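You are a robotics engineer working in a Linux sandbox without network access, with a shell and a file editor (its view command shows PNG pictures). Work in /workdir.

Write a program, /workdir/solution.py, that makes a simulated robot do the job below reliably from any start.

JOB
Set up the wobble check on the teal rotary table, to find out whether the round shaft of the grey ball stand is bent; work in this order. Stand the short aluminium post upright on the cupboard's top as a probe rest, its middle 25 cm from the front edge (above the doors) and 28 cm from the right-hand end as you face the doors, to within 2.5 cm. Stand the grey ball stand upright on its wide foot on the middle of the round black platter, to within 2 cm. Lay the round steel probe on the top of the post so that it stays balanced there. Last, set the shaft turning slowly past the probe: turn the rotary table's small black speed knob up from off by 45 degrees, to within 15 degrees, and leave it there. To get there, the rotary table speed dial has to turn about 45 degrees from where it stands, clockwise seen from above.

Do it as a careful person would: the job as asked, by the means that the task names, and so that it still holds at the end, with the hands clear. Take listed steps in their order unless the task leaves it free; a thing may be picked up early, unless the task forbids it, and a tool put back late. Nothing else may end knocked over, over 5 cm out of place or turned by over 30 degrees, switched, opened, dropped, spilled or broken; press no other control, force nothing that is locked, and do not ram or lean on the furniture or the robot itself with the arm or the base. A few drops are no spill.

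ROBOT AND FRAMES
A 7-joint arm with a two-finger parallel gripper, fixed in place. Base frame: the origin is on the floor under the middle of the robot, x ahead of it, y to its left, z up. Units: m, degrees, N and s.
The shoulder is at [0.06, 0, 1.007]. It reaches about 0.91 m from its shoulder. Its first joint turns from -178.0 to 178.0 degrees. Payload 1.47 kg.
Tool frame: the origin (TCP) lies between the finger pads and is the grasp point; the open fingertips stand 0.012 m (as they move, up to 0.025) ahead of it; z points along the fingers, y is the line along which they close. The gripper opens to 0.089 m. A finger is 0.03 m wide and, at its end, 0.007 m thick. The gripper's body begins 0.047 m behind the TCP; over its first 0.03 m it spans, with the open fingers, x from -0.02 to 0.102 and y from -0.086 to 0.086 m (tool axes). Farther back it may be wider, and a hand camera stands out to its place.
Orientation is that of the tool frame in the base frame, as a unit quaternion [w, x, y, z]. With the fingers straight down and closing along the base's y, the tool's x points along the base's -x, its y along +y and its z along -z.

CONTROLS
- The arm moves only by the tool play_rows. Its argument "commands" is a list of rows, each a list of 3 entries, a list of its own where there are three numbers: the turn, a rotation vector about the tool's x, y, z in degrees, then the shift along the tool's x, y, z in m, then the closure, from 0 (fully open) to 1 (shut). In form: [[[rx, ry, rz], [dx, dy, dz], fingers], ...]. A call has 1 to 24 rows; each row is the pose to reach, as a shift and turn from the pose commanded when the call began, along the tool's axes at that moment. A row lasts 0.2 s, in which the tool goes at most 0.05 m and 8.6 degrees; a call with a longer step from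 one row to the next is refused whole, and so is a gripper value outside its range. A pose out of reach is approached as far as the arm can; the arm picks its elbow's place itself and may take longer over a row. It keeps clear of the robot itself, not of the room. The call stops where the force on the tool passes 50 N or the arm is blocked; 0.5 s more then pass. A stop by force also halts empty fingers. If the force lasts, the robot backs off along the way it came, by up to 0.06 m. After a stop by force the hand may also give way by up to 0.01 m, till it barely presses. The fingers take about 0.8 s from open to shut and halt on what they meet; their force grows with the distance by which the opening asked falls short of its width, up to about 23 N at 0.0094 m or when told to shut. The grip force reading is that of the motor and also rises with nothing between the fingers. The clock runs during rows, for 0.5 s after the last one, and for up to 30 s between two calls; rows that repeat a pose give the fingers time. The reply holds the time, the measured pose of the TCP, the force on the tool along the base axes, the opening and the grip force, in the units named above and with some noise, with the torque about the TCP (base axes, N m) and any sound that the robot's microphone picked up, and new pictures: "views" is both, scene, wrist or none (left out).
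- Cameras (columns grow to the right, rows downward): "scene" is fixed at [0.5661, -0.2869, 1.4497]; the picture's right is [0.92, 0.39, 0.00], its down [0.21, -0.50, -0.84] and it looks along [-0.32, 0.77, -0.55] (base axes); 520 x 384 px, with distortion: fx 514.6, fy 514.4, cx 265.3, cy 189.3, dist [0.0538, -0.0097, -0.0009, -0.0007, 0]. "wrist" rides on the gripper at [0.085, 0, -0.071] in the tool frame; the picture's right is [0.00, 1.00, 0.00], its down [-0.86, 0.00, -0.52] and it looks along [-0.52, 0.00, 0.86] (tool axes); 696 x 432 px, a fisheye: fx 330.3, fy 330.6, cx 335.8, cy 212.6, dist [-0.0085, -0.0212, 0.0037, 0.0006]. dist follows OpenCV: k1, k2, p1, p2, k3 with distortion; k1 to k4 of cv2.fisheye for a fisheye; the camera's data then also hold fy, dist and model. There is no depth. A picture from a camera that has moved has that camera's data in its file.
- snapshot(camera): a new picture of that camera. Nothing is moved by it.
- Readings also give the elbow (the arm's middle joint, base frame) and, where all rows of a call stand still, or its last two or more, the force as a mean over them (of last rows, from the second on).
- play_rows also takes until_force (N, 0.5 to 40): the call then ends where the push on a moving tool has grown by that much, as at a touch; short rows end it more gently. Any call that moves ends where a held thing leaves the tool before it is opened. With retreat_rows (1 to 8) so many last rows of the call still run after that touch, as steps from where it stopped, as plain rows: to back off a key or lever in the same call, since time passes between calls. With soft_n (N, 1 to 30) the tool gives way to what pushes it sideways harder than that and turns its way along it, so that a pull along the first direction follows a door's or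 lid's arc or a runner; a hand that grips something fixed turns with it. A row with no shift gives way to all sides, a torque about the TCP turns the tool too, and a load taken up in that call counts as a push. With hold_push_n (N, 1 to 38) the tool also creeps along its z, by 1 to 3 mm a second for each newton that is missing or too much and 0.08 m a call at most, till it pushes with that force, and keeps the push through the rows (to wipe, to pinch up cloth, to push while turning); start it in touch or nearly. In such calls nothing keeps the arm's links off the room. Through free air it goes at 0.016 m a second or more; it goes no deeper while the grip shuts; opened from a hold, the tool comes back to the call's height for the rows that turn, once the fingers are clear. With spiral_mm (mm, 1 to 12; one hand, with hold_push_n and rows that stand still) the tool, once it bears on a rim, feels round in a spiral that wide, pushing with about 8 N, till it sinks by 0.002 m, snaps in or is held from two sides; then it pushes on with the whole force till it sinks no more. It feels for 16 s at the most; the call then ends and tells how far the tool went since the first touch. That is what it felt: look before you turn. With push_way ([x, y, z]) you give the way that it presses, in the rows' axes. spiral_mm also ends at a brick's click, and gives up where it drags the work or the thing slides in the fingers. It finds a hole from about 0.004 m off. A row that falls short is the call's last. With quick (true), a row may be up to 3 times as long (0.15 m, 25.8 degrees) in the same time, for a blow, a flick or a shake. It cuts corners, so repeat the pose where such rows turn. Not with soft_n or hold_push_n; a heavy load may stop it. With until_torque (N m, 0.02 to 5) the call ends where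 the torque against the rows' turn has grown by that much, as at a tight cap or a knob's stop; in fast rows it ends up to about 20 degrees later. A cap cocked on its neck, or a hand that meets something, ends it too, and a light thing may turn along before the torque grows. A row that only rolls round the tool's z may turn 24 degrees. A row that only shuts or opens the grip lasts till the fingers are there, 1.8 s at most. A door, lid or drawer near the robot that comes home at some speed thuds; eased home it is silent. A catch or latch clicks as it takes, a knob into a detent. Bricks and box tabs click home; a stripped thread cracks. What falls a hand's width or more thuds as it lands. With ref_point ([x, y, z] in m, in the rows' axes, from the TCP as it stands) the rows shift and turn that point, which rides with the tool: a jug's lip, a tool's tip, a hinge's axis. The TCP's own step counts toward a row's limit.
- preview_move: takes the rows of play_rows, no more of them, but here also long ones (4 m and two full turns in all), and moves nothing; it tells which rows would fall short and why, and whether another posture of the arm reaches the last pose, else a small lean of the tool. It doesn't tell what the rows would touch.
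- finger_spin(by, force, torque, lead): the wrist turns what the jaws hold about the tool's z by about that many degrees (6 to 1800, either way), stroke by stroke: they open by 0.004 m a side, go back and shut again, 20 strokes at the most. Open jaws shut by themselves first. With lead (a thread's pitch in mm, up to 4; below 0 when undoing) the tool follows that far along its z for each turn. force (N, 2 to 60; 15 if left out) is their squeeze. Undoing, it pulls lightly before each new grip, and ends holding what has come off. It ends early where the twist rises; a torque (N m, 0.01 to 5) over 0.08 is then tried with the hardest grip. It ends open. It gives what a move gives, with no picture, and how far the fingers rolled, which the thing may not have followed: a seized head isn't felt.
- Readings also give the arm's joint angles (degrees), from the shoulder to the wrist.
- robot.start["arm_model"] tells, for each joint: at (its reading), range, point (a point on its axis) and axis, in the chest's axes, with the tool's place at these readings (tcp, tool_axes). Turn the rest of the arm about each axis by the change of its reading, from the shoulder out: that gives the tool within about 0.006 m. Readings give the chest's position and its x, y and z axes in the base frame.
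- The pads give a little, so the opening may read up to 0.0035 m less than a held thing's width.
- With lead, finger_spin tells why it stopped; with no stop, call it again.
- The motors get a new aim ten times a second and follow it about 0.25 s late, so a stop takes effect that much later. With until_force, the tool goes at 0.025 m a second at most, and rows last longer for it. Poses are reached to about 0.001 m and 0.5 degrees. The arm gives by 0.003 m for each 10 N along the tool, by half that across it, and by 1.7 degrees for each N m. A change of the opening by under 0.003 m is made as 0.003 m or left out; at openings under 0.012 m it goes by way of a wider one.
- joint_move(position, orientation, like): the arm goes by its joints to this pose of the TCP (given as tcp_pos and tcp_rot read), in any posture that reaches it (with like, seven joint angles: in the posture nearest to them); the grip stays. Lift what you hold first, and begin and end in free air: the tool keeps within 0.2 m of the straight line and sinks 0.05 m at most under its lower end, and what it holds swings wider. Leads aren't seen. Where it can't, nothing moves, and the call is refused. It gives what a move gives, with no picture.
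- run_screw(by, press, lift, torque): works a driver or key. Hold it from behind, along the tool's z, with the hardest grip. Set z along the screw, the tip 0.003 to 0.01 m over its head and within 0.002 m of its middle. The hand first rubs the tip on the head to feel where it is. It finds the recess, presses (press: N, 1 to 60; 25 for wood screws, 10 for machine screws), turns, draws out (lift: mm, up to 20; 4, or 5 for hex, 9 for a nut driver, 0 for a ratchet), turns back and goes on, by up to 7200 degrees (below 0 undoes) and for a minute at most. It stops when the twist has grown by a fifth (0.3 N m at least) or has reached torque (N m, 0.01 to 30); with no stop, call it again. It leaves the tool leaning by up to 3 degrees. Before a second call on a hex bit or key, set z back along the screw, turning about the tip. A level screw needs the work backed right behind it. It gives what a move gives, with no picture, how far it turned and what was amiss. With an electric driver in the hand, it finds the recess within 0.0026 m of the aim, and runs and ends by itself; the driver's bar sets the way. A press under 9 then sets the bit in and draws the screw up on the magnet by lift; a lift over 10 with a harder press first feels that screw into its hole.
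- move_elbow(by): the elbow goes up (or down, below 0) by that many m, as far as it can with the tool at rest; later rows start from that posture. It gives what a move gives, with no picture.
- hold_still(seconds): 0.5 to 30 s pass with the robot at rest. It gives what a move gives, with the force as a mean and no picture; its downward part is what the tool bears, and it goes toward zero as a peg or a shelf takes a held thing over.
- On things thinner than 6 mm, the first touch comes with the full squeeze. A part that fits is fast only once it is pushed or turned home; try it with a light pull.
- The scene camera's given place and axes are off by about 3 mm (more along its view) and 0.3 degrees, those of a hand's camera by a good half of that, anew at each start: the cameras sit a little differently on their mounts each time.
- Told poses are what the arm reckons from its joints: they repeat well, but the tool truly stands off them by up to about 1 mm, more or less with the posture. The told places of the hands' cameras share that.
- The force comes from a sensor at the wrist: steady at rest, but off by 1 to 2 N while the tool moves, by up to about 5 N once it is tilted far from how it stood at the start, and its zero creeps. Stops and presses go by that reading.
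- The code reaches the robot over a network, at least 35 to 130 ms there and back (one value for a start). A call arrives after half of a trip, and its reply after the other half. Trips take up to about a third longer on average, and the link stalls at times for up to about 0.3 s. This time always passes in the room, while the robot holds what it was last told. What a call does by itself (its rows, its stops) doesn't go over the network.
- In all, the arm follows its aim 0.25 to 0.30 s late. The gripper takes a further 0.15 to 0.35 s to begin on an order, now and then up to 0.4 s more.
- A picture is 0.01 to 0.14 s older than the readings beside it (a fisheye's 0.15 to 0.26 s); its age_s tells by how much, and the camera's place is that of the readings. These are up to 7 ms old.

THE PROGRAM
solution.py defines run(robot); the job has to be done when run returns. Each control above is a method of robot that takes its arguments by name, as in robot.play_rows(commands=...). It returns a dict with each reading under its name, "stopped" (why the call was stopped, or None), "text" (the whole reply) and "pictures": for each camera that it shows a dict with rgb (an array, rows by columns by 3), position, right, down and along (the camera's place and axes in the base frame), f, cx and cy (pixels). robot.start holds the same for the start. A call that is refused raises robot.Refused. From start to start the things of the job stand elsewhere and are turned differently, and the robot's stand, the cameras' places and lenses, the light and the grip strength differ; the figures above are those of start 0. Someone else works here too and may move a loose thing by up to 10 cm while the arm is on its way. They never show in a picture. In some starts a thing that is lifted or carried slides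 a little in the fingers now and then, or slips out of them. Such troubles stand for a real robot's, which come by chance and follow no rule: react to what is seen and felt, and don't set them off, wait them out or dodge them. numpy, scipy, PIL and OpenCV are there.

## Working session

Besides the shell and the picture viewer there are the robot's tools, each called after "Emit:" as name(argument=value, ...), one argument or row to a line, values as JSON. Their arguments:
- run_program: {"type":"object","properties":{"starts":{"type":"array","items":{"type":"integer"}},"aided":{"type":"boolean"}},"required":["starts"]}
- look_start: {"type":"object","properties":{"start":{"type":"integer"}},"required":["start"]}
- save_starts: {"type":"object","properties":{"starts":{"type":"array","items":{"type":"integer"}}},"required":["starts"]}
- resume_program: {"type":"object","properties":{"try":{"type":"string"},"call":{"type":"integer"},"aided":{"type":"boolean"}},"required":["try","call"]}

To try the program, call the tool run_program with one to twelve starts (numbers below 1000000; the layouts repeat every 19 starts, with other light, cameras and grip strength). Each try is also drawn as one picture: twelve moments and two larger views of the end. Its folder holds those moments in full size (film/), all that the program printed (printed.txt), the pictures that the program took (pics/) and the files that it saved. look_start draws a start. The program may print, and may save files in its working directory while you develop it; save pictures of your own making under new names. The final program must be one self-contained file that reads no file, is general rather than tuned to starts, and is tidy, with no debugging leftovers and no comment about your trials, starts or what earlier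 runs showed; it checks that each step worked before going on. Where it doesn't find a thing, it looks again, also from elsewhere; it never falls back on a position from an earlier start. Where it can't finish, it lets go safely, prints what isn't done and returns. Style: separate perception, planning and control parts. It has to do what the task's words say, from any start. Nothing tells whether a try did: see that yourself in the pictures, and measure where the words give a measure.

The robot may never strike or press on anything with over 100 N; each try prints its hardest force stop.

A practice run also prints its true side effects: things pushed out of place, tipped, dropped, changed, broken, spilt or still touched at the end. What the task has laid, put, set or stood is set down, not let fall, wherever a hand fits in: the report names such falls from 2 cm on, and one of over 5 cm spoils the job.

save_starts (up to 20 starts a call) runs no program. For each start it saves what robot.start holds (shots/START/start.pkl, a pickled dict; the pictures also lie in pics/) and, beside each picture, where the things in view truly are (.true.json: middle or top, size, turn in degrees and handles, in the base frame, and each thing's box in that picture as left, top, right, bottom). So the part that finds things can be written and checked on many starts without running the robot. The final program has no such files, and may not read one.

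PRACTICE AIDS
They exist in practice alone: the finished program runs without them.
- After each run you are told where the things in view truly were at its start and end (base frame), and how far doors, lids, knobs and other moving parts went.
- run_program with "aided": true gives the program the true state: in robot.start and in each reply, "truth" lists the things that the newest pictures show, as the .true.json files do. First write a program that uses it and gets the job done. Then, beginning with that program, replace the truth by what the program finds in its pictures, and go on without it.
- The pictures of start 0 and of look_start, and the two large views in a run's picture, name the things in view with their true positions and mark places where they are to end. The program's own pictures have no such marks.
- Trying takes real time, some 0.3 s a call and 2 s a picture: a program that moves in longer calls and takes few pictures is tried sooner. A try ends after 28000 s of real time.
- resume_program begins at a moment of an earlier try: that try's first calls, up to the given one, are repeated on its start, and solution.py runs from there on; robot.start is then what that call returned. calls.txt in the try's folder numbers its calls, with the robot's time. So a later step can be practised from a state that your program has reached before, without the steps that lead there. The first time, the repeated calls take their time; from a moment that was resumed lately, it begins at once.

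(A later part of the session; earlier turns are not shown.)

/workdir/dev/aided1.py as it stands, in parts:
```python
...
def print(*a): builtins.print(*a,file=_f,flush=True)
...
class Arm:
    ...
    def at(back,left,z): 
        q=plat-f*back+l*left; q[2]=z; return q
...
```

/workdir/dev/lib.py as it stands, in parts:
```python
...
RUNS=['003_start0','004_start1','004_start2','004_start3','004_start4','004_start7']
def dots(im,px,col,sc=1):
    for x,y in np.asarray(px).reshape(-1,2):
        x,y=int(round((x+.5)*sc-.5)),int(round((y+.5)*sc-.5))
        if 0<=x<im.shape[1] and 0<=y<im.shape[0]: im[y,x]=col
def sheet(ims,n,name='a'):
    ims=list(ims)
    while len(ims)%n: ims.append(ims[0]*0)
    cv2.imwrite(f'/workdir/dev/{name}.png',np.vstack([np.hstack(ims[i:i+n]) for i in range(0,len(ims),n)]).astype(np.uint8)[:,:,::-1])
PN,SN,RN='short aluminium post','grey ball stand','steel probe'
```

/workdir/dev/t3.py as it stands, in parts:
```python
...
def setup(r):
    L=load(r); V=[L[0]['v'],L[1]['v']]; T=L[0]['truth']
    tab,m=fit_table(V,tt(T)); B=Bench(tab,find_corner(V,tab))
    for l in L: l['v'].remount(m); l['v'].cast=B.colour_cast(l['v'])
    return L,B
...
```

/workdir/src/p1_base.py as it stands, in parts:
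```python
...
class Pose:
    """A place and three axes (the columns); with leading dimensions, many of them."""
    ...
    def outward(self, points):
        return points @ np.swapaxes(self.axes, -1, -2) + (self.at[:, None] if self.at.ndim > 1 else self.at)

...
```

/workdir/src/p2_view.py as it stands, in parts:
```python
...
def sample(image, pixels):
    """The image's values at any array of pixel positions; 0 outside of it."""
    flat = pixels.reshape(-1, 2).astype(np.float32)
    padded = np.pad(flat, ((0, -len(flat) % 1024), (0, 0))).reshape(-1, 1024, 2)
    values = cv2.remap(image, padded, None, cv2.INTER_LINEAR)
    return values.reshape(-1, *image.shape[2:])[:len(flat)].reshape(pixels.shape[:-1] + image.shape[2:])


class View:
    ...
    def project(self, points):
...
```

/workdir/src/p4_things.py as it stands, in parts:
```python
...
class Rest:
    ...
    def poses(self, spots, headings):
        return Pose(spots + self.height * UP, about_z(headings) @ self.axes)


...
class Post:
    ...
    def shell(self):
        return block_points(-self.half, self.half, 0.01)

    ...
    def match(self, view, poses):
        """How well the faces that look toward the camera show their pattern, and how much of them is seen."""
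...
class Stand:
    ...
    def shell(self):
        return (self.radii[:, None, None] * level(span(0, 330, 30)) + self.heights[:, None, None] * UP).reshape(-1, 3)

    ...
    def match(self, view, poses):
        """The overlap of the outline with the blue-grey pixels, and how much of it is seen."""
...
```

```bash
cd /workdir; cat src/p4_things.py; cat dev/lib.py; cat dev/t3.py
```

```text
def block_distance(points, low, high):
    """Signed distance from a block."""
    beyond = np.maximum(np.array(low) - points, points - np.array(high))
    return np.linalg.norm(np.maximum(beyond, 0), axis=-1) + np.minimum(beyond.max(-1), 0)


def round_distance(points, radius, low, high):
    """Signed distance from a cylinder about z."""
    flat = np.stack([np.hypot(points[..., 0], points[..., 1]), points[..., 2]], -1)
    return block_distance(flat, (-radius, low), (radius, high))


@dataclass
class Bench:
    """What stays in place: the rotary table (at the platter's middle) and the cupboard's top (at its corner)."""
    table: Pose
    corner: Pose

    @property
    def top(self):
        return self.corner.at[2]

    @property
    def knob(self):
        return self.table.outward(np.array([KNOB_AT, 0.0, KNOB_TOP]))

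    @property
    def post_goal(self):
        return self.corner.outward(np.array([POST_FROM_FRONT, POST_FROM_END, 0.0]))

    @property
    def left(self):
        """The heading along the cupboard, to the left as one faces the doors."""
        return heading_of(self.corner.axes[:, 1])

    def area(self, step):
        """Points over the part of the top where the loose things can be."""
        return self.corner.outward(lattice(span(-0.01, CUPBOARD_DEPTH - 0.02, step), span(0.0, 0.58, step), [0.0]))

    def support(self, points):
        """The height of the fixed surface under each point."""
        back, left, _ = np.moveaxis(self.table.inward(points), -1, 0)
        case = (back > CASE_FRONT) & (back < CASE_BACK) & (abs(left) < CASE_SIDE)
        return np.select([np.hypot(back, left) < PLATTER_RADIUS, case],
                         [self.table.at[2], self.table.at[2] + CASE_TOP], self.top)

    def colour_cast(self, view):
        """The colour of the bare top in a picture, or None if it shows too little of it."""
        points = self.area(0.008)
        pixels = view.project(points[self.support(points) == self.top])
        tones = sample(blurred(view.rgb, 2.0), pixels)[sample(view.clear, pixels) > 0.99]
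        tones = tones[(tones.mean(1) > 40) & (tones[:, 0] > 0.7 * tones[:, 1])]
        return np.median(tones / tones.mean(1, keepdims=True), axis=0) if len(tones) > 100 else None


# ======================================================================================
# Perception: the loose things. Each has its z along its length and its origin in its middle.
# ======================================================================================

@dataclass
class Rest:
    """One way to rest on a level surface, and how finely to search for it."""
    axes: np.ndarray
    height: float
    headings: np.ndarray
    step: float
    telltale: float     # the height at which the thing is easiest to see

    def poses(self, spots, headings):
        return Pose(spots + self.height * UP, about_z(headings) @ self.axes)


def across_view(view, poses):
    """For round things: the way to the camera, its distance, and the way across the axis as seen from it."""
    toward = view.camera.at - poses.at
    distance = np.linalg.norm(toward, axis=-1)
    toward = toward / distance[:, None]
    return toward, distance, unit(np.cross(poses.axis, toward) + 1e-7 * np.cross(view.camera.axes[:, 0], toward))


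class Post:
    """A length of slotted profile: its ends show the section, each side a dark slot."""
    name = "post"
    length, grip_width, found_from = POST_HEIGHT, POST_SIDE, 0.42
    rests = (Rest(np.eye(3), POST_HEIGHT / 2, span(0, 80, 10), 0.0035, POST_HEIGHT),
             Rest(turned([0, 90, 0]), POST_SIDE / 2, span(0, 170, 10), 0.005, POST_SIDE))
    half = np.array([POST_SIDE, POST_SIDE, POST_HEIGHT]) / 2

    def __init__(self):
        end = lattice(span(-0.0183, 0.0183, 0.0034), span(-0.0183, 0.0183, 0.0034), [POST_HEIGHT / 2])
        fine = end[:, None, :2] + lattice(span(-0.002, 0.002, 0.001), span(-0.002, 0.002, 0.001))
        side = lattice([POST_SIDE / 2], span(-0.0165, 0.0165, 0.003), span(-0.036, 0.036, 0.018))
        slot = ramp(abs(side[:, 1]), 0.002, 0.006)
        self.faces = ((2, end, self.metal(fine).mean(1), 2.0), (0, side, slot, 1.0),
                      (1, side[:, [1, 0, 2]], slot, 1.0))

    @staticmethod
    def metal(points):
        far, near = 1000 * abs(points).max(-1), 1000 * abs(points).min(-1)
        slot = (far > 7.5) & (near < np.where(far < 15.5, np.minimum(far - 3, 10), 4))
        return ~(slot | (np.hypot(far, near) < 3.4) | ((near > 12.5) & (far < 17.5)))

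    def distance(self, points):
        return block_distance(points, -self.half, self.half)

    def shell(self):
        return block_points(-self.half, self.half, 0.01)

    def hint(self, view):
        return view.busy

    def match(self, view, poses):
        """How well the faces that look toward the camera show their pattern, and how much of them is seen."""
        eye = np.einsum("nji,nj->ni", poses.axes, view.camera.at - poses.at)
        mirrored = Pose(poses.at, poses.axes * np.where(eye < 0, -1, 1)[:, None, :])
        total, weight = 0.0, 1e-6
        for axis, points, pattern, worth in self.faces:
            pixels = view.project(mirrored.outward(points))
            seen, light = sample(view.clear, pixels), sample(view.light, pixels)
            facing = (abs(eye[:, axis]) - self.half[axis]) / np.linalg.norm(eye, axis=1)
            share = worth * ramp(facing, 0.05, 0.7) * seen.mean(1)
            fit = correlation(light, pattern, seen, 0.08)
            if axis < 2:
                fit = fit * (0.55 + 0.45 * self.slot_ends(view, mirrored, axis))
            total, weight = total + share * fit, weight + share
        return total / weight, np.minimum(weight, 1.0)

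    def slot_ends(self, view, poses, axis):
        """How sharply the picture changes at the two ends of a side."""
        points = lattice([POST_SIDE / 2], [-0.015, -0.008, 0.0, 0.008, 0.015], [-0.0415, -0.0385, 0.0385, 0.0415])
        pixels = view.project(poses.outward(points[:, [axis, 1 - axis, 2]]))
        change = sample(view.light, pixels[:, ::2]) - sample(view.light, pixels[:, 1::2])
        return np.tanh(abs(change) / 0.2).mean(1)


class Stand:
    """A blue-grey shaft on a conical foot, known by its colour and outline."""
    name = "ball stand"
    length, grip_width, found_from = STAND_HEIGHT, 2 * STAND_SHAFT, 0.5
    slope = np.degrees(np.arctan2(STAND_FOOT - STAND_SHAFT, STAND_HEIGHT - STAND_RIM))
    rests = (Rest(np.eye(3), STAND_HEIGHT / 2, np.zeros(1), 0.005, STAND_HEIGHT / 2),
             Rest(turned([0, 90 + slope, 0]), 0.019, span(0, 340, 20), 0.008, 0.019))
    heights = np.r_[0.001, span(STAND_RIM, STAND_CONE, 0.005), span(0.024, STAND_HEIGHT - 0.001, 0.007)]
    radii = np.interp(heights, [STAND_RIM, STAND_CONE], [STAND_FOOT, STAND_SHAFT])
    heights = heights - STAND_HEIGHT / 2

    def distance(self, points):
        foot = -STAND_HEIGHT / 2
        return np.minimum(round_distance(points, STAND_SHAFT, foot, -foot),
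                          round_distance(points, STAND_FOOT, foot, foot + (STAND_RIM + STAND_CONE) / 2))

    def shell(self):
        return (self.radii[:, None, None] * level(span(0, 330, 30)) + self.heights[:, None, None] * UP).reshape(-1, 3)

    def hint(self, view):
        return blurred(view.slate, 2.0)

    def match(self, view, poses):
        """The overlap of the outline with the blue-grey pixels, and how much of it is seen."""
        toward, distance, across = across_view(view, poses)
        along = np.cross(toward, across)
        a, b = lattice(span(-0.048, 0.048, 0.003), span(-0.036, 0.036, 0.003)).T.astype(np.float32)
        pixels = view.project(poses.at[:, None] + a[:, None] * along[:, None] + b[:, None] * across[:, None])
        facing, sideways = (poses.axis * toward).sum(1)[:, None], (poses.axis * along).sum(1)[:, None]
        inside = np.zeros(pixels.shape[:2], np.float32)
        for height, radius in zip(self.heights, self.radii):
            zoom = 1 / np.maximum(1 - height * facing / distance[:, None], 0.2)
            depth = radius * abs(facing)
            depth = np.maximum(depth, 0.003) if abs(height) > 0.028 else np.maximum(depth, 0.008)
            off = np.hypot((a / zoom - height * sideways) / depth, b / zoom / radius)
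            inside = np.maximum(inside, ramp((1 - off) * np.minimum(depth, radius), -0.0012, 0.0012))
        seen, slate = sample(view.clear, pixels), sample(view.slate, pixels)
        overlap = (np.minimum(inside, slate) * seen).sum(1) / ((np.maximum(inside, slate) * seen).sum(1) + 1)
        return overlap, ramp(weighted_mean(seen, inside), 0.2, 0.9)


class Probe:
    """A steel rod: warm grey, streaked with highlights along its length."""
    name = "probe"
    length, grip_width, found_from = PROBE_LENGTH, 2 * PROBE_RADIUS, 0.4
    rests = (Rest(turned([0, 90, 0]), PROBE_RADIUS, span(0, 170, 10), 0.005, PROBE_RADIUS),)
    along = np.r_[-0.054, -0.0475, span(-0.0405, 0.0405, 0.009), 0.0475, 0.054]
    across = span(-0.016, 0.016, 0.002)

    def distance(self, points):
        return round_distance(points, PROBE_RADIUS, -PROBE_LENGTH / 2, PROBE_LENGTH / 2)

    def shell(self):
        return (PROBE_RADIUS * level(span(0, 315, 45))
                + span(-PROBE_LENGTH / 2, PROBE_LENGTH / 2, 0.011)[:, None, None] * UP).reshape(-1, 3)

    def hint(self, view):
        return view.busy

    def match(self, view, poses):
        """How much the rod stands out from what is beside it and beyond its ends, and how much of it is seen."""
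        toward, _, across = across_view(view, poses)
        on_rod = abs(self.along) < PROBE_LENGTH / 2
        near_end = ~on_rod & (self.along * (poses.axis * toward).sum(1)[:, None] > 0)
        bulge = np.where(near_end, -1, 1)[..., None] * np.sqrt(np.maximum(PROBE_RADIUS ** 2 - self.across ** 2, 0))
        pixels = view.project(poses.at[:, None, None] + self.along[:, None, None] * poses.axis[:, None, None]
                              + self.across[:, None] * across[:, None, None]
                              + bulge[..., None] * np.cross(across, poses.axis)[:, None, None])
        light, warmth = sample(view.light, pixels), np.clip(sample(view.warmth, pixels), -0.01, 0.04) / 0.04
        core = abs(self.across) < 0.007
        seen = sample(view.clear, pixels)[..., core].min(-1)
        rod, beyond = on_rod * seen, ~on_rod * seen

        slope = np.tanh(np.diff(light, axis=-1) / 0.15)
        inner = abs(self.across[1:] + self.across[:-1]) / 2 < 0.008
        rough, tint = abs(slope)[..., inner].mean(-1), warmth[..., core].mean(-1)
        ends = weighted_mean(rough + tint, rod) - weighted_mean(rough + tint, beyond)

        streaks = abs(weighted_mean(np.swapaxes(slope, 1, 2), rod[:, None]))
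        tints = weighted_mean(np.swapaxes(warmth, 1, 2), rod[:, None])
        body = streaks[:, inner].mean(1)
        sides = (body - streaks[:, [0, 1, -2, -1]].mean(1) + tints[:, core].mean(1)
                 - np.maximum(tints[:, :3].mean(1), tints[:, -3:].mean(1)) / 2 - tints[:, [0, 1, -2, -1]].mean(1) / 2)
        straight = body / (weighted_mean(rough, rod) + 0.02)
        score = np.sqrt(np.maximum(ends, 0) * np.maximum(sides, 0)) * ramp(body, 0.1, 0.35) * ramp(straight, 0.3, 0.75)
        return score / 1.3, ramp(seen.mean(-1), 0.3, 1.0)


POST, STAND, PROBE = Post(), Stand(), Probe()


def evidence(thing, views, poses):
    """A score for each pose, pooled over the pictures that show it."""
    scores, weights = np.moveaxis([thing.match(view, poses) for view in views], 1, 0)
    return (scores * weights).sum(0) / np.maximum(weights.sum(0), 0.7)


def search(thing, views, spots_at):
    """The thing's best resting pose and its score. spots_at(step) gives the points on which it may rest."""
    fits = []
    for rest in thing.rests:
        spots = spots_at(rest.step)
        hints, seen = np.moveaxis([[sample(image, view.project(spots + rest.telltale * UP))
                                    for image in (thing.hint(view), view.clear)] for view in views], 1, 0)
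        spots = spots[(hints * seen).sum(0) > 0.45 * seen.sum(0) + 0.01]
        if not len(spots):
            continue
        seeds = np.c_[np.repeat(spots, len(rest.headings), axis=0), np.tile(rest.headings, len(spots))]

        def score(tries):
            return evidence(thing, views, rest.poses(tries[:, :3], tries[:, 3]))

        for i in distinct_best(seeds[:, :3], in_batches(score, seeds), 3, 0.015):
            best, top = climb(score, seeds[i], [0.003, 0.003, 0.0, 5.0], rounds=7, count=64)
            fits.append((rest.poses(best[:3], best[3]), top))
    return sorted(fits, key=lambda fit: -fit[1])


import glob,pickle,json,types,sys,numpy as np,cv2
src=''.join(open(f).read() for f in sorted(glob.glob('/workdir/src/p*.py')))
S=types.ModuleType('S'); sys.modules['S']=S; exec(compile(src,'solution','exec'),S.__dict__)
from S import *
def rot_of(q): return Rotation.from_quat([q[1],q[2],q[3],q[0]]).as_matrix()
def load(run):
    L=pickle.load(open(f'/workdir/runs/{run}/log.pkl','rb'))
    for l in L: l['v']=View(l['pic'],Pose(l['p'],l['R']),l['w'])
    return L
def start(s):
    d=pickle.load(open(f'/workdir/shots/{s}/start.pkl','rb')); T={}
    for c in ('scene','wrist'):
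        for t in json.load(open(f'/workdir/shots/{s}/pics/000_{c}.true.json'))['things']: T[t['name']]=t
    return [View(d['pictures']['scene']),View(d['pictures']['wrist'],Pose(np.array(d['tcp_pos']),rot_of(d['tcp_rot'])),d['width'])],T
RUNS=['003_start0','004_start1','004_start2','004_start3','004_start4','004_start7']
def dots(im,px,col,sc=1):
    for x,y in np.asarray(px).reshape(-1,2):
        x,y=int(round((x+.5)*sc-.5)),int(round((y+.5)*sc-.5))
        if 0<=x<im.shape[1] and 0<=y<im.shape[0]: im[y,x]=col
def sheet(ims,n,name='a'):
    ims=list(ims)
    while len(ims)%n: ims.append(ims[0]*0)
    cv2.imwrite(f'/workdir/dev/{name}.png',np.vstack([np.hstack(ims[i:i+n]) for i in range(0,len(ims),n)]).astype(np.uint8)[:,:,::-1])
PN,SN,RN='short aluminium post','grey ball stand','steel probe'
from lib import *
import time
def tt(T): return np.r_[T['platter top']['top'],wrap(T['platter top']['yaw']+180)]
np.set_printoptions(precision=1,suppress=True,linewidth=150)
def setup(r):
    L=load(r); V=[L[0]['v'],L[1]['v']]; T=L[0]['truth']
    tab,m=fit_table(V,tt(T)); B=Bench(tab,find_corner(V,tab))
    for l in L: l['v'].remount(m); l['v'].cast=B.colour_cast(l['v'])
    return L,B
def area(B):
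    def f(step):
        p=B.area(step); p[:,2]=B.support(p); return p
    return f
if __name__=='__main__':
  for r in RUNS:
    L,B=setup(r)
    for th,n,sets in ((POST,PN,([0,1],[3],[8])),(STAND,SN,([0,1],[10],[15])),(PROBE,RN,([0,1],[1],[17]))):
      out=''
      for idx in sets:
        T=L[idx[-1]]['truth'][n]; t=time.time(); F=search(th,[L[i]['v'] for i in idx],area(B)); c=np.array(T['centre'])
        if not F: out+=' | none'; continue
        p,s=F[0]; false=max([f[1] for f in F if np.linalg.norm(f[0].at-c)>0.03]+[0]); other=max([f[1] for f in F if abs(f[0].axis[2]-p.axis[2])>0.5]+[0])
        dy=wrap(heading_of(p.axes[:,0])-T['yaw'],90) if th is POST else wrap(heading_of(p.axis)-T['yaw'],180) if th is PROBE else 0
        out+=f' | {(p.at-c)*1000} {dy:.0f}d s{s:.2f} f{false:.2f} o{other:.2f} {time.time()-t:.0f}s'
      print(r[-2:],th.name[:5],out)
```

```bash
cd /workdir; cat dev/aided1.py; cat dev/base.py; cat dev/t4.py dev/t5.py dev/sheet.py; cat shots/0/pics/000_wrist.true.json | head -120; ls runs/004_start1 runs/004_start1/pics | head -50
```

```text
import numpy as np, pickle, cv2
from scipy.spatial.transform import Rotation as Rot

_f=open('log.txt','w')
import builtins
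def print(*a): builtins.print(*a,file=_f,flush=True)
def rot_of(q): return Rot.from_quat([q[1],q[2],q[3],q[0]]).as_matrix()
def quat_of(R):
    q=Rot.from_matrix(R).as_quat(); return [float(q[3]),float(q[0]),float(q[1]),float(q[2])]
def wrap(a): return (a+180)%360-180
def down(phi,tilt=0):
    c,s=np.cos(np.radians(phi)),np.sin(np.radians(phi))
    x=np.array([c,s,0]); z=np.array([0,0,-1.]); R=np.c_[x,np.cross(z,x),z]
    return R@Rot.from_euler('y',tilt,degrees=True).as_matrix()
class Arm:
    def __init__(s,robot):
        s.r=robot; s.last=robot.start; s.c=0.0; s.log=[]; s.truth={}
        s.note(robot.start)
    def note(s,rep):
        s.last=rep
        extra=set(rep)-{'stopped','text','truth','pictures','clock','tcp_pos','tcp_rot','ft_force','moment','width','gripper_force','joint angles','elbow','chest position','chest axes','arm_model','mean force',"joints allow a turn about the tool's z of"}
        if extra or (rep['stopped'] and 'as much as was asked' not in rep['stopped']): print('EXTRA',{k:rep[k] for k in extra},rep['stopped'])
        for t in rep.get('truth') or []: s.truth[t['name']]=t
        return rep
    @property
    def p(s): return np.array(s.last['tcp_pos'])
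    @property
    def R(s): return rot_of(s.last['tcp_rot'])
    def show(s,tag):
        l=s.last
        print(tag,'t',l['clock'],'p',l['tcp_pos'],'F',l['ft_force'],'M',l['moment'],'w',l['width'],'g',l['gripper_force'],'q',l['joint angles'],'stop',l['stopped'],{k:v for k,v in l.items() if 'sound' in k or 'heard' in k})
    def go(s,p,R=None,step=0.04,turn=8.0,**kw):
        p=np.array(p,float); R=s.R if R is None else R
        while True:
            d=s.R.T@(p-s.p); rv=Rot.from_matrix(s.R.T@R).as_rotvec(degrees=True)
            n=int(max(1,np.ceil(np.linalg.norm(d)/step),np.ceil(np.linalg.norm(rv)/turn)))
            m=min(n,24)
            rows=[[(rv*k/n).tolist(),(d*k/n).tolist(),s.c] for k in range(1,m+1)]
            rep=s.note(s.r.play_rows(commands=rows,**kw))
            if m==n or rep['stopped']: return rep
    def grip(s,c):
        s.c=c
        return s.note(s.r.play_rows(commands=[[[0,0,0],[0,0,0],c]]))
    def jump(s,p,phi,tilt=0):
        th=np.degrees(np.arctan2(p[1],p[0]-0.06))
        return s.note(s.r.joint_move(position=list(map(float,p)),orientation=quat_of(down(phi,tilt)),like=[th,0,0,85,0,90,wrap(th-phi)]))
    def snap(s,tag,cam='wrist'):
        rep=s.r.snapshot(camera=cam)
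        for t in rep.get('truth') or []: s.truth[t['name']]=t
        s.log.append(dict(tag=tag,pic=rep['pictures'][cam],truth=dict(s.truth),p=s.p,R=s.R,w=s.last['width']))
        pickle.dump(s.log,open('log.pkl','wb'))
        return rep

def hd(a): return np.array([np.cos(np.radians(a)),np.sin(np.radians(a)),0])
def clo(w): return float(np.clip(1-w/0.089,0,1))
def run(robot):
    a=Arm(robot); T=a.truth
    yaw=T['platter top']['yaw']
    f=hd(yaw); l=np.cross([0,0,1],-f); side=yaw-90
    plat=np.array(T['platter top']['top']); z0=0.82
    def at(back,left,z): 
        q=plat-f*back+l*left; q[2]=z; return q
    def view(cam,phi,tilt):
        R=down(phi,tilt); return cam-R@np.array([0.085,0,-0.071])
    def tr(n): print('   TRUTH',n,T[n]['centre'],T[n].get('yaw'),T[n].get('tilt'))
    N=['short aluminium post','grey ball stand','steel probe']
    for n in N: tr(n)
    a.jump(view(at(-0.22,-0.05,1.22),yaw-20,20),yaw-20,20); a.snap('ov0')
    a.go(view(at(-0.10,0.16,1.22),side,25),down(side,25)); a.snap('ov1')
    for n in N: tr(n)
    def pick(n,zt,hover,w0,period,off):
        for k in range(4):
            c=np.array(T[n]['centre'])
            phi=side if period is None else side+((T[n]['yaw']+off-side+period/2)%period-period/2)
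            a.c=0
            a.go([c[0],c[1],hover],down(phi)); a.snap(n+' hover'); tr(n)
            if np.linalg.norm(np.array(T[n]['centre'])-c)<0.004: break
            print('MOVED')
        a.grip(clo(w0))
        zt=T[n]['foot_top_z'][0]+zt
        a.go([c[0],c[1],zt+0.04],down(phi)); a.snap(n+' low'); tr(n)
        a.go([c[0],c[1],zt],down(phi),step=0.005,until_force=8); a.show('down')
        a.grip(1.0); a.show('grip'); a.snap(n+' gripped'); tr(n)
        a.go(a.p+[0,0,0.03],step=0.015); a.show('lift'); a.snap(n+' lifted'); tr(n)
    def put(n,xy,z,phi,zc,w0):
        a.go([*a.p[:2],zc],step=0.02); a.show('up')
        a.go([xy[0],xy[1],zc],down(phi),step=0.02,turn=5); a.show('over')
        a.go([xy[0],xy[1],z+0.01],down(phi),step=0.02); a.show('near'); a.snap(n+' near'); tr(n)
        a.go([xy[0],xy[1],z-0.006],down(phi),step=0.0008,until_force=3); a.show('touch')
        a.grip(clo(a.last['width']+0.006)); a.show('open')
        a.grip(clo(w0)); a.snap(n+' released'); tr(n)
        a.go(a.p+[0,0,0.08],step=0.015); a.snap(n+' after'); tr(n)
    pick(N[0],0.055,1.04,0.07,90,0)
    goal=at(0.005,0.13,0)
    put(N[0],goal,z0+0.055,side,0.97,0.06)
    a.go([*a.p[:2],0.97])
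    pick(N[1],0.054,0.96,0.05,None,0)
    put(N[1],plat,0.884+0.054,side,0.98,0.05)
    pick(N[2],0.027,0.96,0.04,180,0) if a.go([*T[N[2]]['centre'][:2],1.02]) else 0
    put(N[2],np.array(T[N[0]]['centre']),0.9+0.027,side,0.96,0.04)
    k=np.array(T['rotary table speed dial']['centre'])
    phi=yaw-10
    a.go([*a.p[:2],1.02])
    a.go([k[0],k[1],1.02],down(phi)); a.c=clo(0.05)
    a.go([k[0],k[1],0.96],down(phi)); a.snap('knob hover')
    a.go([k[0],k[1],0.904],down(phi),step=0.005,until_force=8); a.show('down')
    a.grip(1.0); a.show('grip'); a.snap('knob grip')
    a.go(a.p,down(phi-45),turn=4); a.show('turn')
    a.grip(clo(0.05)); a.go(a.p+[0,0,0.06]); a.snap('knob after'); print(T['rotary table speed dial'])
    a.go(view(at(-0.10,0.16,1.22),side,25),down(side,25)); a.snap('end')
    for n in N: tr(n)
import numpy as np, pickle, cv2
from scipy.spatial.transform import Rotation as Rot

def rot_of(q): return Rot.from_quat([q[1],q[2],q[3],q[0]]).as_matrix()
def quat_of(R):
    q=Rot.from_matrix(R).as_quat(); return [float(q[3]),float(q[0]),float(q[1]),float(q[2])]
def wrap(a): return (a+180)%360-180
def down(phi,tilt=0):
    c,s=np.cos(np.radians(phi)),np.sin(np.radians(phi))
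    x=np.array([c,s,0]); z=np.array([0,0,-1.]); R=np.c_[x,np.cross(z,x),z]
    return R@Rot.from_euler('y',tilt,degrees=True).as_matrix()
class Arm:
    def __init__(s,robot):
        s.r=robot; s.last=robot.start; s.c=0.0; s.log=[]; s.truth={}
        s.note(robot.start)
    def note(s,rep):
        s.last=rep
        for t in rep.get('truth') or []: s.truth[t['name']]=t
        return rep
    @property
    def p(s): return np.array(s.last['tcp_pos'])
    @property
    def R(s): return rot_of(s.last['tcp_rot'])
    def show(s,tag):
        l=s.last
        print(tag,'t',l['clock'],'p',l['tcp_pos'],'F',l['ft_force'],'M',l['moment'],'w',l['width'],'g',l['gripper_force'],'q',l['joint angles'],'stop',l['stopped'])
    def go(s,p,R=None,step=0.04,turn=8.0,**kw):
        p=np.array(p,float); R=s.R if R is None else R
        while True:
            d=s.R.T@(p-s.p); rv=Rot.from_matrix(s.R.T@R).as_rotvec(degrees=True)
            n=int(max(1,np.ceil(np.linalg.norm(d)/step),np.ceil(np.linalg.norm(rv)/turn)))
            m=min(n,24)
            rows=[[(rv*k/n).tolist(),(d*k/n).tolist(),s.c] for k in range(1,m+1)]
            rep=s.note(s.r.play_rows(commands=rows,**kw))
            if m==n or rep['stopped']: return rep
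    def grip(s,c):
        s.c=c
        return s.note(s.r.play_rows(commands=[[[0,0,0],[0,0,0],c]]))
    def jump(s,p,phi,tilt=0):
        th=np.degrees(np.arctan2(p[1],p[0]-0.06))
        return s.note(s.r.joint_move(position=list(map(float,p)),orientation=quat_of(down(phi,tilt)),like=[th,0,0,85,0,90,wrap(th-phi)]))
    def snap(s,tag,cam='wrist'):
        rep=s.r.snapshot(camera=cam)
        for t in rep.get('truth') or []: s.truth[t['name']]=t
        s.log.append(dict(tag=tag,pic=rep['pictures'][cam],truth=dict(s.truth),p=s.p,R=s.R,w=s.last['width']))
        pickle.dump(s.log,open('log.pkl','wb'))
        return rep
from t3 import *
ims=[]
def g(v): return (255*(v.rgb/255)**0.7).astype(np.uint8)
L,B=setup('004_start4')
for i in (0,1):
    v=L[i]['v']; im=g(v); 
    c=np.array(L[i]['truth'][PN]['centre']); P=Pose(c[None],about_z(np.array([L[i]['truth'][PN]['yaw']])))
    print(POST.match(v,P), sample(v.busy,v.project(c+UP*0.04)))
    for p,s in search(PROBE,[L[0]['v'],L[1]['v']],area(B)): dots(im,v.project(p.outward(PROBE.shell())),(255,255,0))
    ims.append(im[:,100:600])
L,B=setup('004_start1'); v=L[1]['v']; im=g(v)
for p,s in search(PROBE,[v],area(B)): dots(im,v.project(p.outward(PROBE.shell())),(255,255,0))
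ims.append(im[:,100:600])
for r,i in (('004_start7',10),('003_start0',15),('004_start3',13)):
    L,B=setup(r); v=L[i]['v']; im=g(v).astype(float); im[...,0]=np.maximum(im[...,0],255*v.slate*v.clear); ims.append(im[:,100:600])
sheet(ims,3)
from t3 import *
np.set_printoptions(precision=3,suppress=True,linewidth=150)
for r,i in (('004_start7',10),('003_start0',15),('004_start3',13),('004_start1',9),('004_start4',9)):
    L,B=setup(r); v=L[i]['v']; c=np.array(L[i]['truth'][SN]['centre'])
    m=np.zeros(v.clear.shape,np.uint8); P=STAND.shell(); P=P[P[:,2]>-0.014]*[0.8,0.8,0.95]
    cv2.fillConvexPoly(m,cv2.convexHull(np.round(v.project(c+P)).astype(np.int32)),1); m=(m>0)&(v.clear>0)
    b,g,l=v.chroma(2,0),v.chroma(1,0),v.colour.mean(2)
    out=''
    for lo,hi in ((0,25),(25,40),(40,60),(60,255)):
        k=m&(l>lo)&(l<=hi)
        if k.sum()>20: out+=f' L<{hi} n{k.sum()} b{b[k].mean():.3f}±{b[k].std():.3f} g{g[k].mean():.3f}±{g[k].std():.3f}'
    print(r,out)
    q=v.project(B.table.outward(0.06*level(np.arange(0,360,5.)))); k=sample(v.clear,q)>.99
    if k.sum()>5: print('     mat',sample(l,q)[k].mean().round(),sample(b,q)[k].mean().round(3),sample(g,q)[k].mean().round(3),sample(b,q)[k].std().round(3))
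import pickle,cv2,numpy as np,sys
L=pickle.load(open(sys.argv[1]+'/log.pkl','rb'))
idx=[int(x) for x in sys.argv[2:]] or range(len(L))
ims=[]
for i in idx:
    l=L[i]; im=cv2.resize(l['pic']['rgb'][:,:,::-1],None,fx=0.5,fy=0.5,interpolation=cv2.INTER_AREA); cv2.putText(im,f"{i} {l['tag'][-26:]}",(3,12),0,0.45,(0,255,255),1); ims.append(im)
while len(ims)%4: ims.append(ims[0]*0)
cv2.imwrite('dev/a.png',np.vstack([np.hstack(ims[i:i+4]) for i in range(0,len(ims),4)]))
{"time_s": 0.0, "things": [{"name": "short aluminium post", "centre": [0.509, 0.29, 0.924], "size": [0.04, 0.04, 0.08], "yaw": 97.0, "tilt": 0, "foot_top_z": [0.884, 0.964], "box": [275, 306, 310, 358]}, {"name": "side cupboard top", "top": [0.506, 0.77, 0.82], "size": [1.29, 0.45], "yaw": -90.0}, {"name": "grey ball stand", "centre": [0.455, 0.419, 0.851], "size": [0.052, 0.052, 0.062], "yaw": 151.0, "tilt": 0, "foot_top_z": [0.82, 0.882], "box": [353, 258, 381, 298]}, {"name": "platter top", "top": [0.525, 0.27, 0.884], "size": [0.1, 0.1], "yaw": 180.0}, {"name": "steel probe", "centre": [0.333, 0.434, 0.828], "size": [0.088, 0.016, 0.016], "yaw": 106.0, "tilt": 0, "foot_top_z": [0.82, 0.836], "box": [353, 202, 408, 224]}, {"name": "short post top", "top": [0.509, 0.29, 0.964], "size": [0.036, 0.036], "yaw": 85.0}, {"name": "rotary table speed dial", "centre": [0.4, 0.27, 0.887], "handles": [[0.4, 0.27, 0.891]], "moves": "turns", "axis": [0.0, 0.0, -1.0], "pivot": [0.4, 0.27, 0.875], "now": 0.0, "shut_open": [0.0, 180.0], "box": [268, 262, 287, 279]}]}runs/004_start1:
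calls.txt
film
film.png
log.pkl
log.txt
pics
printed.txt
solution.py

runs/004_start1/pics:
000_scene.json
000_scene.png
000_wrist.json
000_wrist.png
002_wrist.json
002_wrist.png
004_wrist.json
004_wrist.png
007_wrist.json
007_wrist.png
010_wrist.json
010_wrist.png
014_wrist.json
014_wrist.png
016_wrist.json
016_wrist.png
021_wrist.json
021_wrist.png
026_wrist.json
026_wrist.png
028_wrist.json
028_wrist.png
032_wrist.json
032_wrist.png
035_wrist.json
035_wrist.png
039_wrist.json
039_wrist.png
041_wrist.json
041_wrist.png
046_wrist.json
046_wrist.png
051_wrist.json
051_wrist.png
053_wrist.json
053_wrist.png
057_wrist.json
057_wrist.png
061_wrist.json
```

View /workdir/start0/pics/000_scene.png

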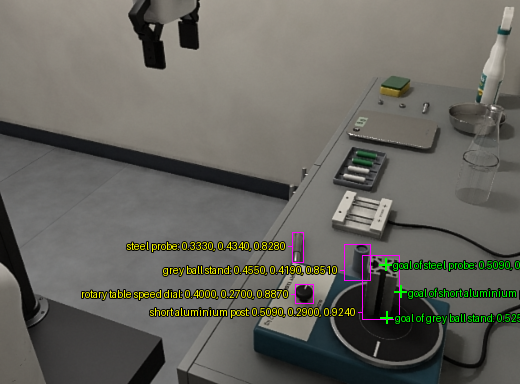

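View /workdir/dev/m_scene_0.png

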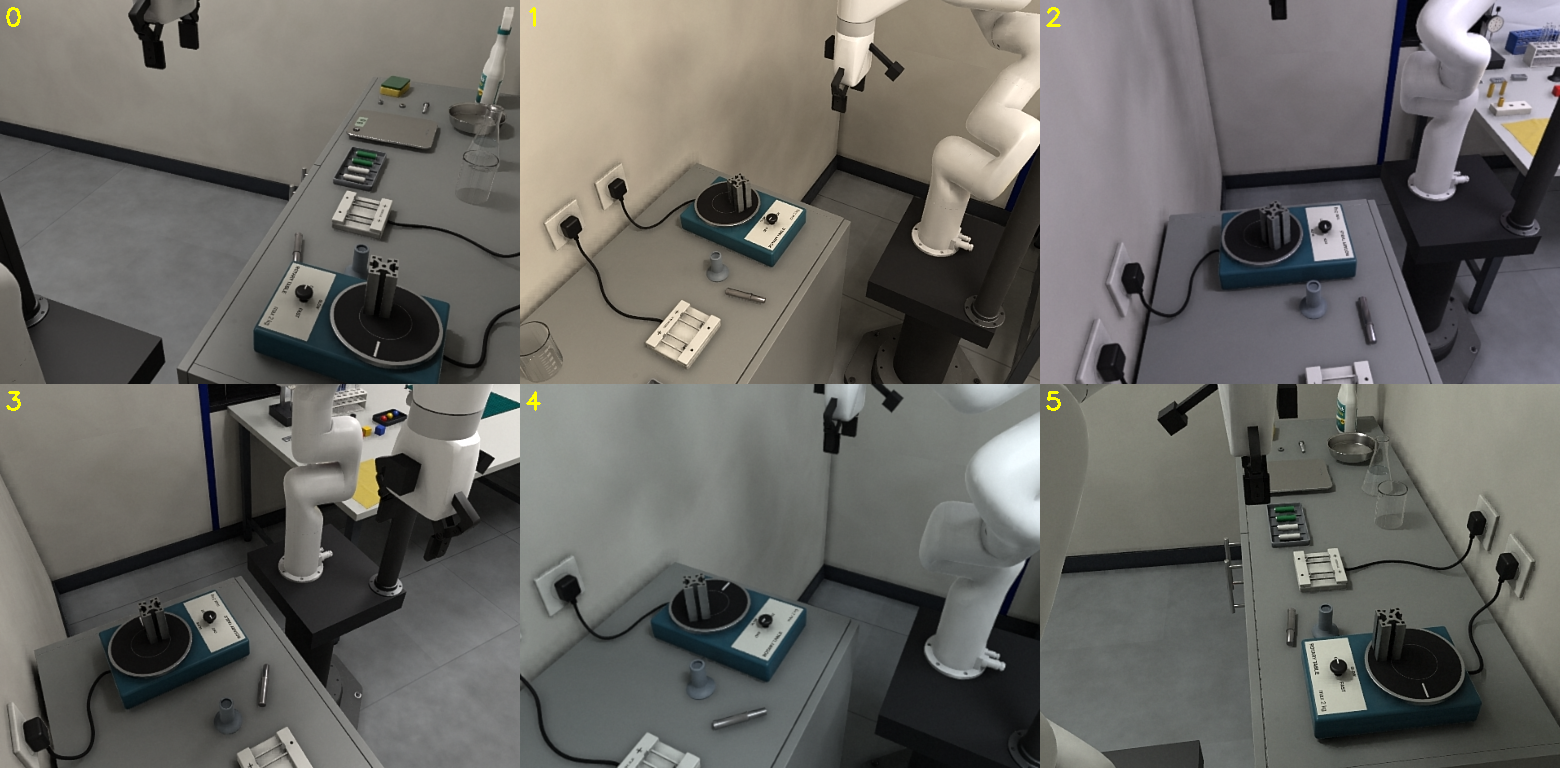

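```bash
cd /workdir; mv dev/aided1.py dev/aided1_DO_NOT_RUN.txt; printf 'def run(robot):\n    return\n' > solution.py
cat > dev/t6.py <<'E'
from t3 import *
ims=[]
for r in RUNS:
    L,B=setup(r)
    for i in (16,17):
        v=L[i]['v']; T=L[i]['truth'][RN]; c=np.array(T['centre'])
        im=(255*(v.rgb/255)**0.8).astype(np.uint8)
        P=PROBE.rests[0].poses(c-UP*0.008,T['yaw'])
        s=PROBE.match(v,Pose(P.at[None],P.axes[None]))
        q=v.project(c); print(r,i,s,sample(v.busy,q[None]),q)
        dots(im,v.project(P.outward(PROBE.shell())),(255,255,0))
        ims.append(im[60:400,150:530])
sheet(ims,4)
E
cd dev; python3 t6.py
```

```text
003_start0 16 (array([0.7], dtype=float32), array([1.], dtype=float32)) [1.] [335.  164.6]
003_start0 17 (array([0.6], dtype=float32), array([1.], dtype=float32)) [1.] [331.7 224.3]
004_start1 16 (array([0.7], dtype=float32), array([1.], dtype=float32)) [1.] [333.8 163.6]
004_start1 17 (array([0.3], dtype=float32), array([1.], dtype=float32)) [1.] [334.9 223.7]
004_start2 16 (array([0.7], dtype=float32), array([1.], dtype=float32)) [0.7] [336.4 163.4]
004_start2 17 (array([0.3], dtype=float32), array([1.], dtype=float32)) [0.6] [338.  223.4]
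004_start3 16 (array([0.8], dtype=float32), array([1.], dtype=float32)) [1.] [335.3 162.3]
004_start3 17 (array([0.6], dtype=float32), array([1.], dtype=float32)) [1.] [338.2 219.1]
004_start4 16 (array([0.7], dtype=float32), array([1.], dtype=float32)) [1.] [333.1 162.8]
004_start4 17 (array([0.3], dtype=float32), array([1.], dtype=float32)) [1.] [331.3 222.5]
004_start7 16 (array([0.6], dtype=float32), array([1.], dtype=float32)) [1.] [336.  165.9]
004_start7 17 (array([0.4], dtype=float32), array([1.], dtype=float32)) [0.7] [333.7 224.8]
```

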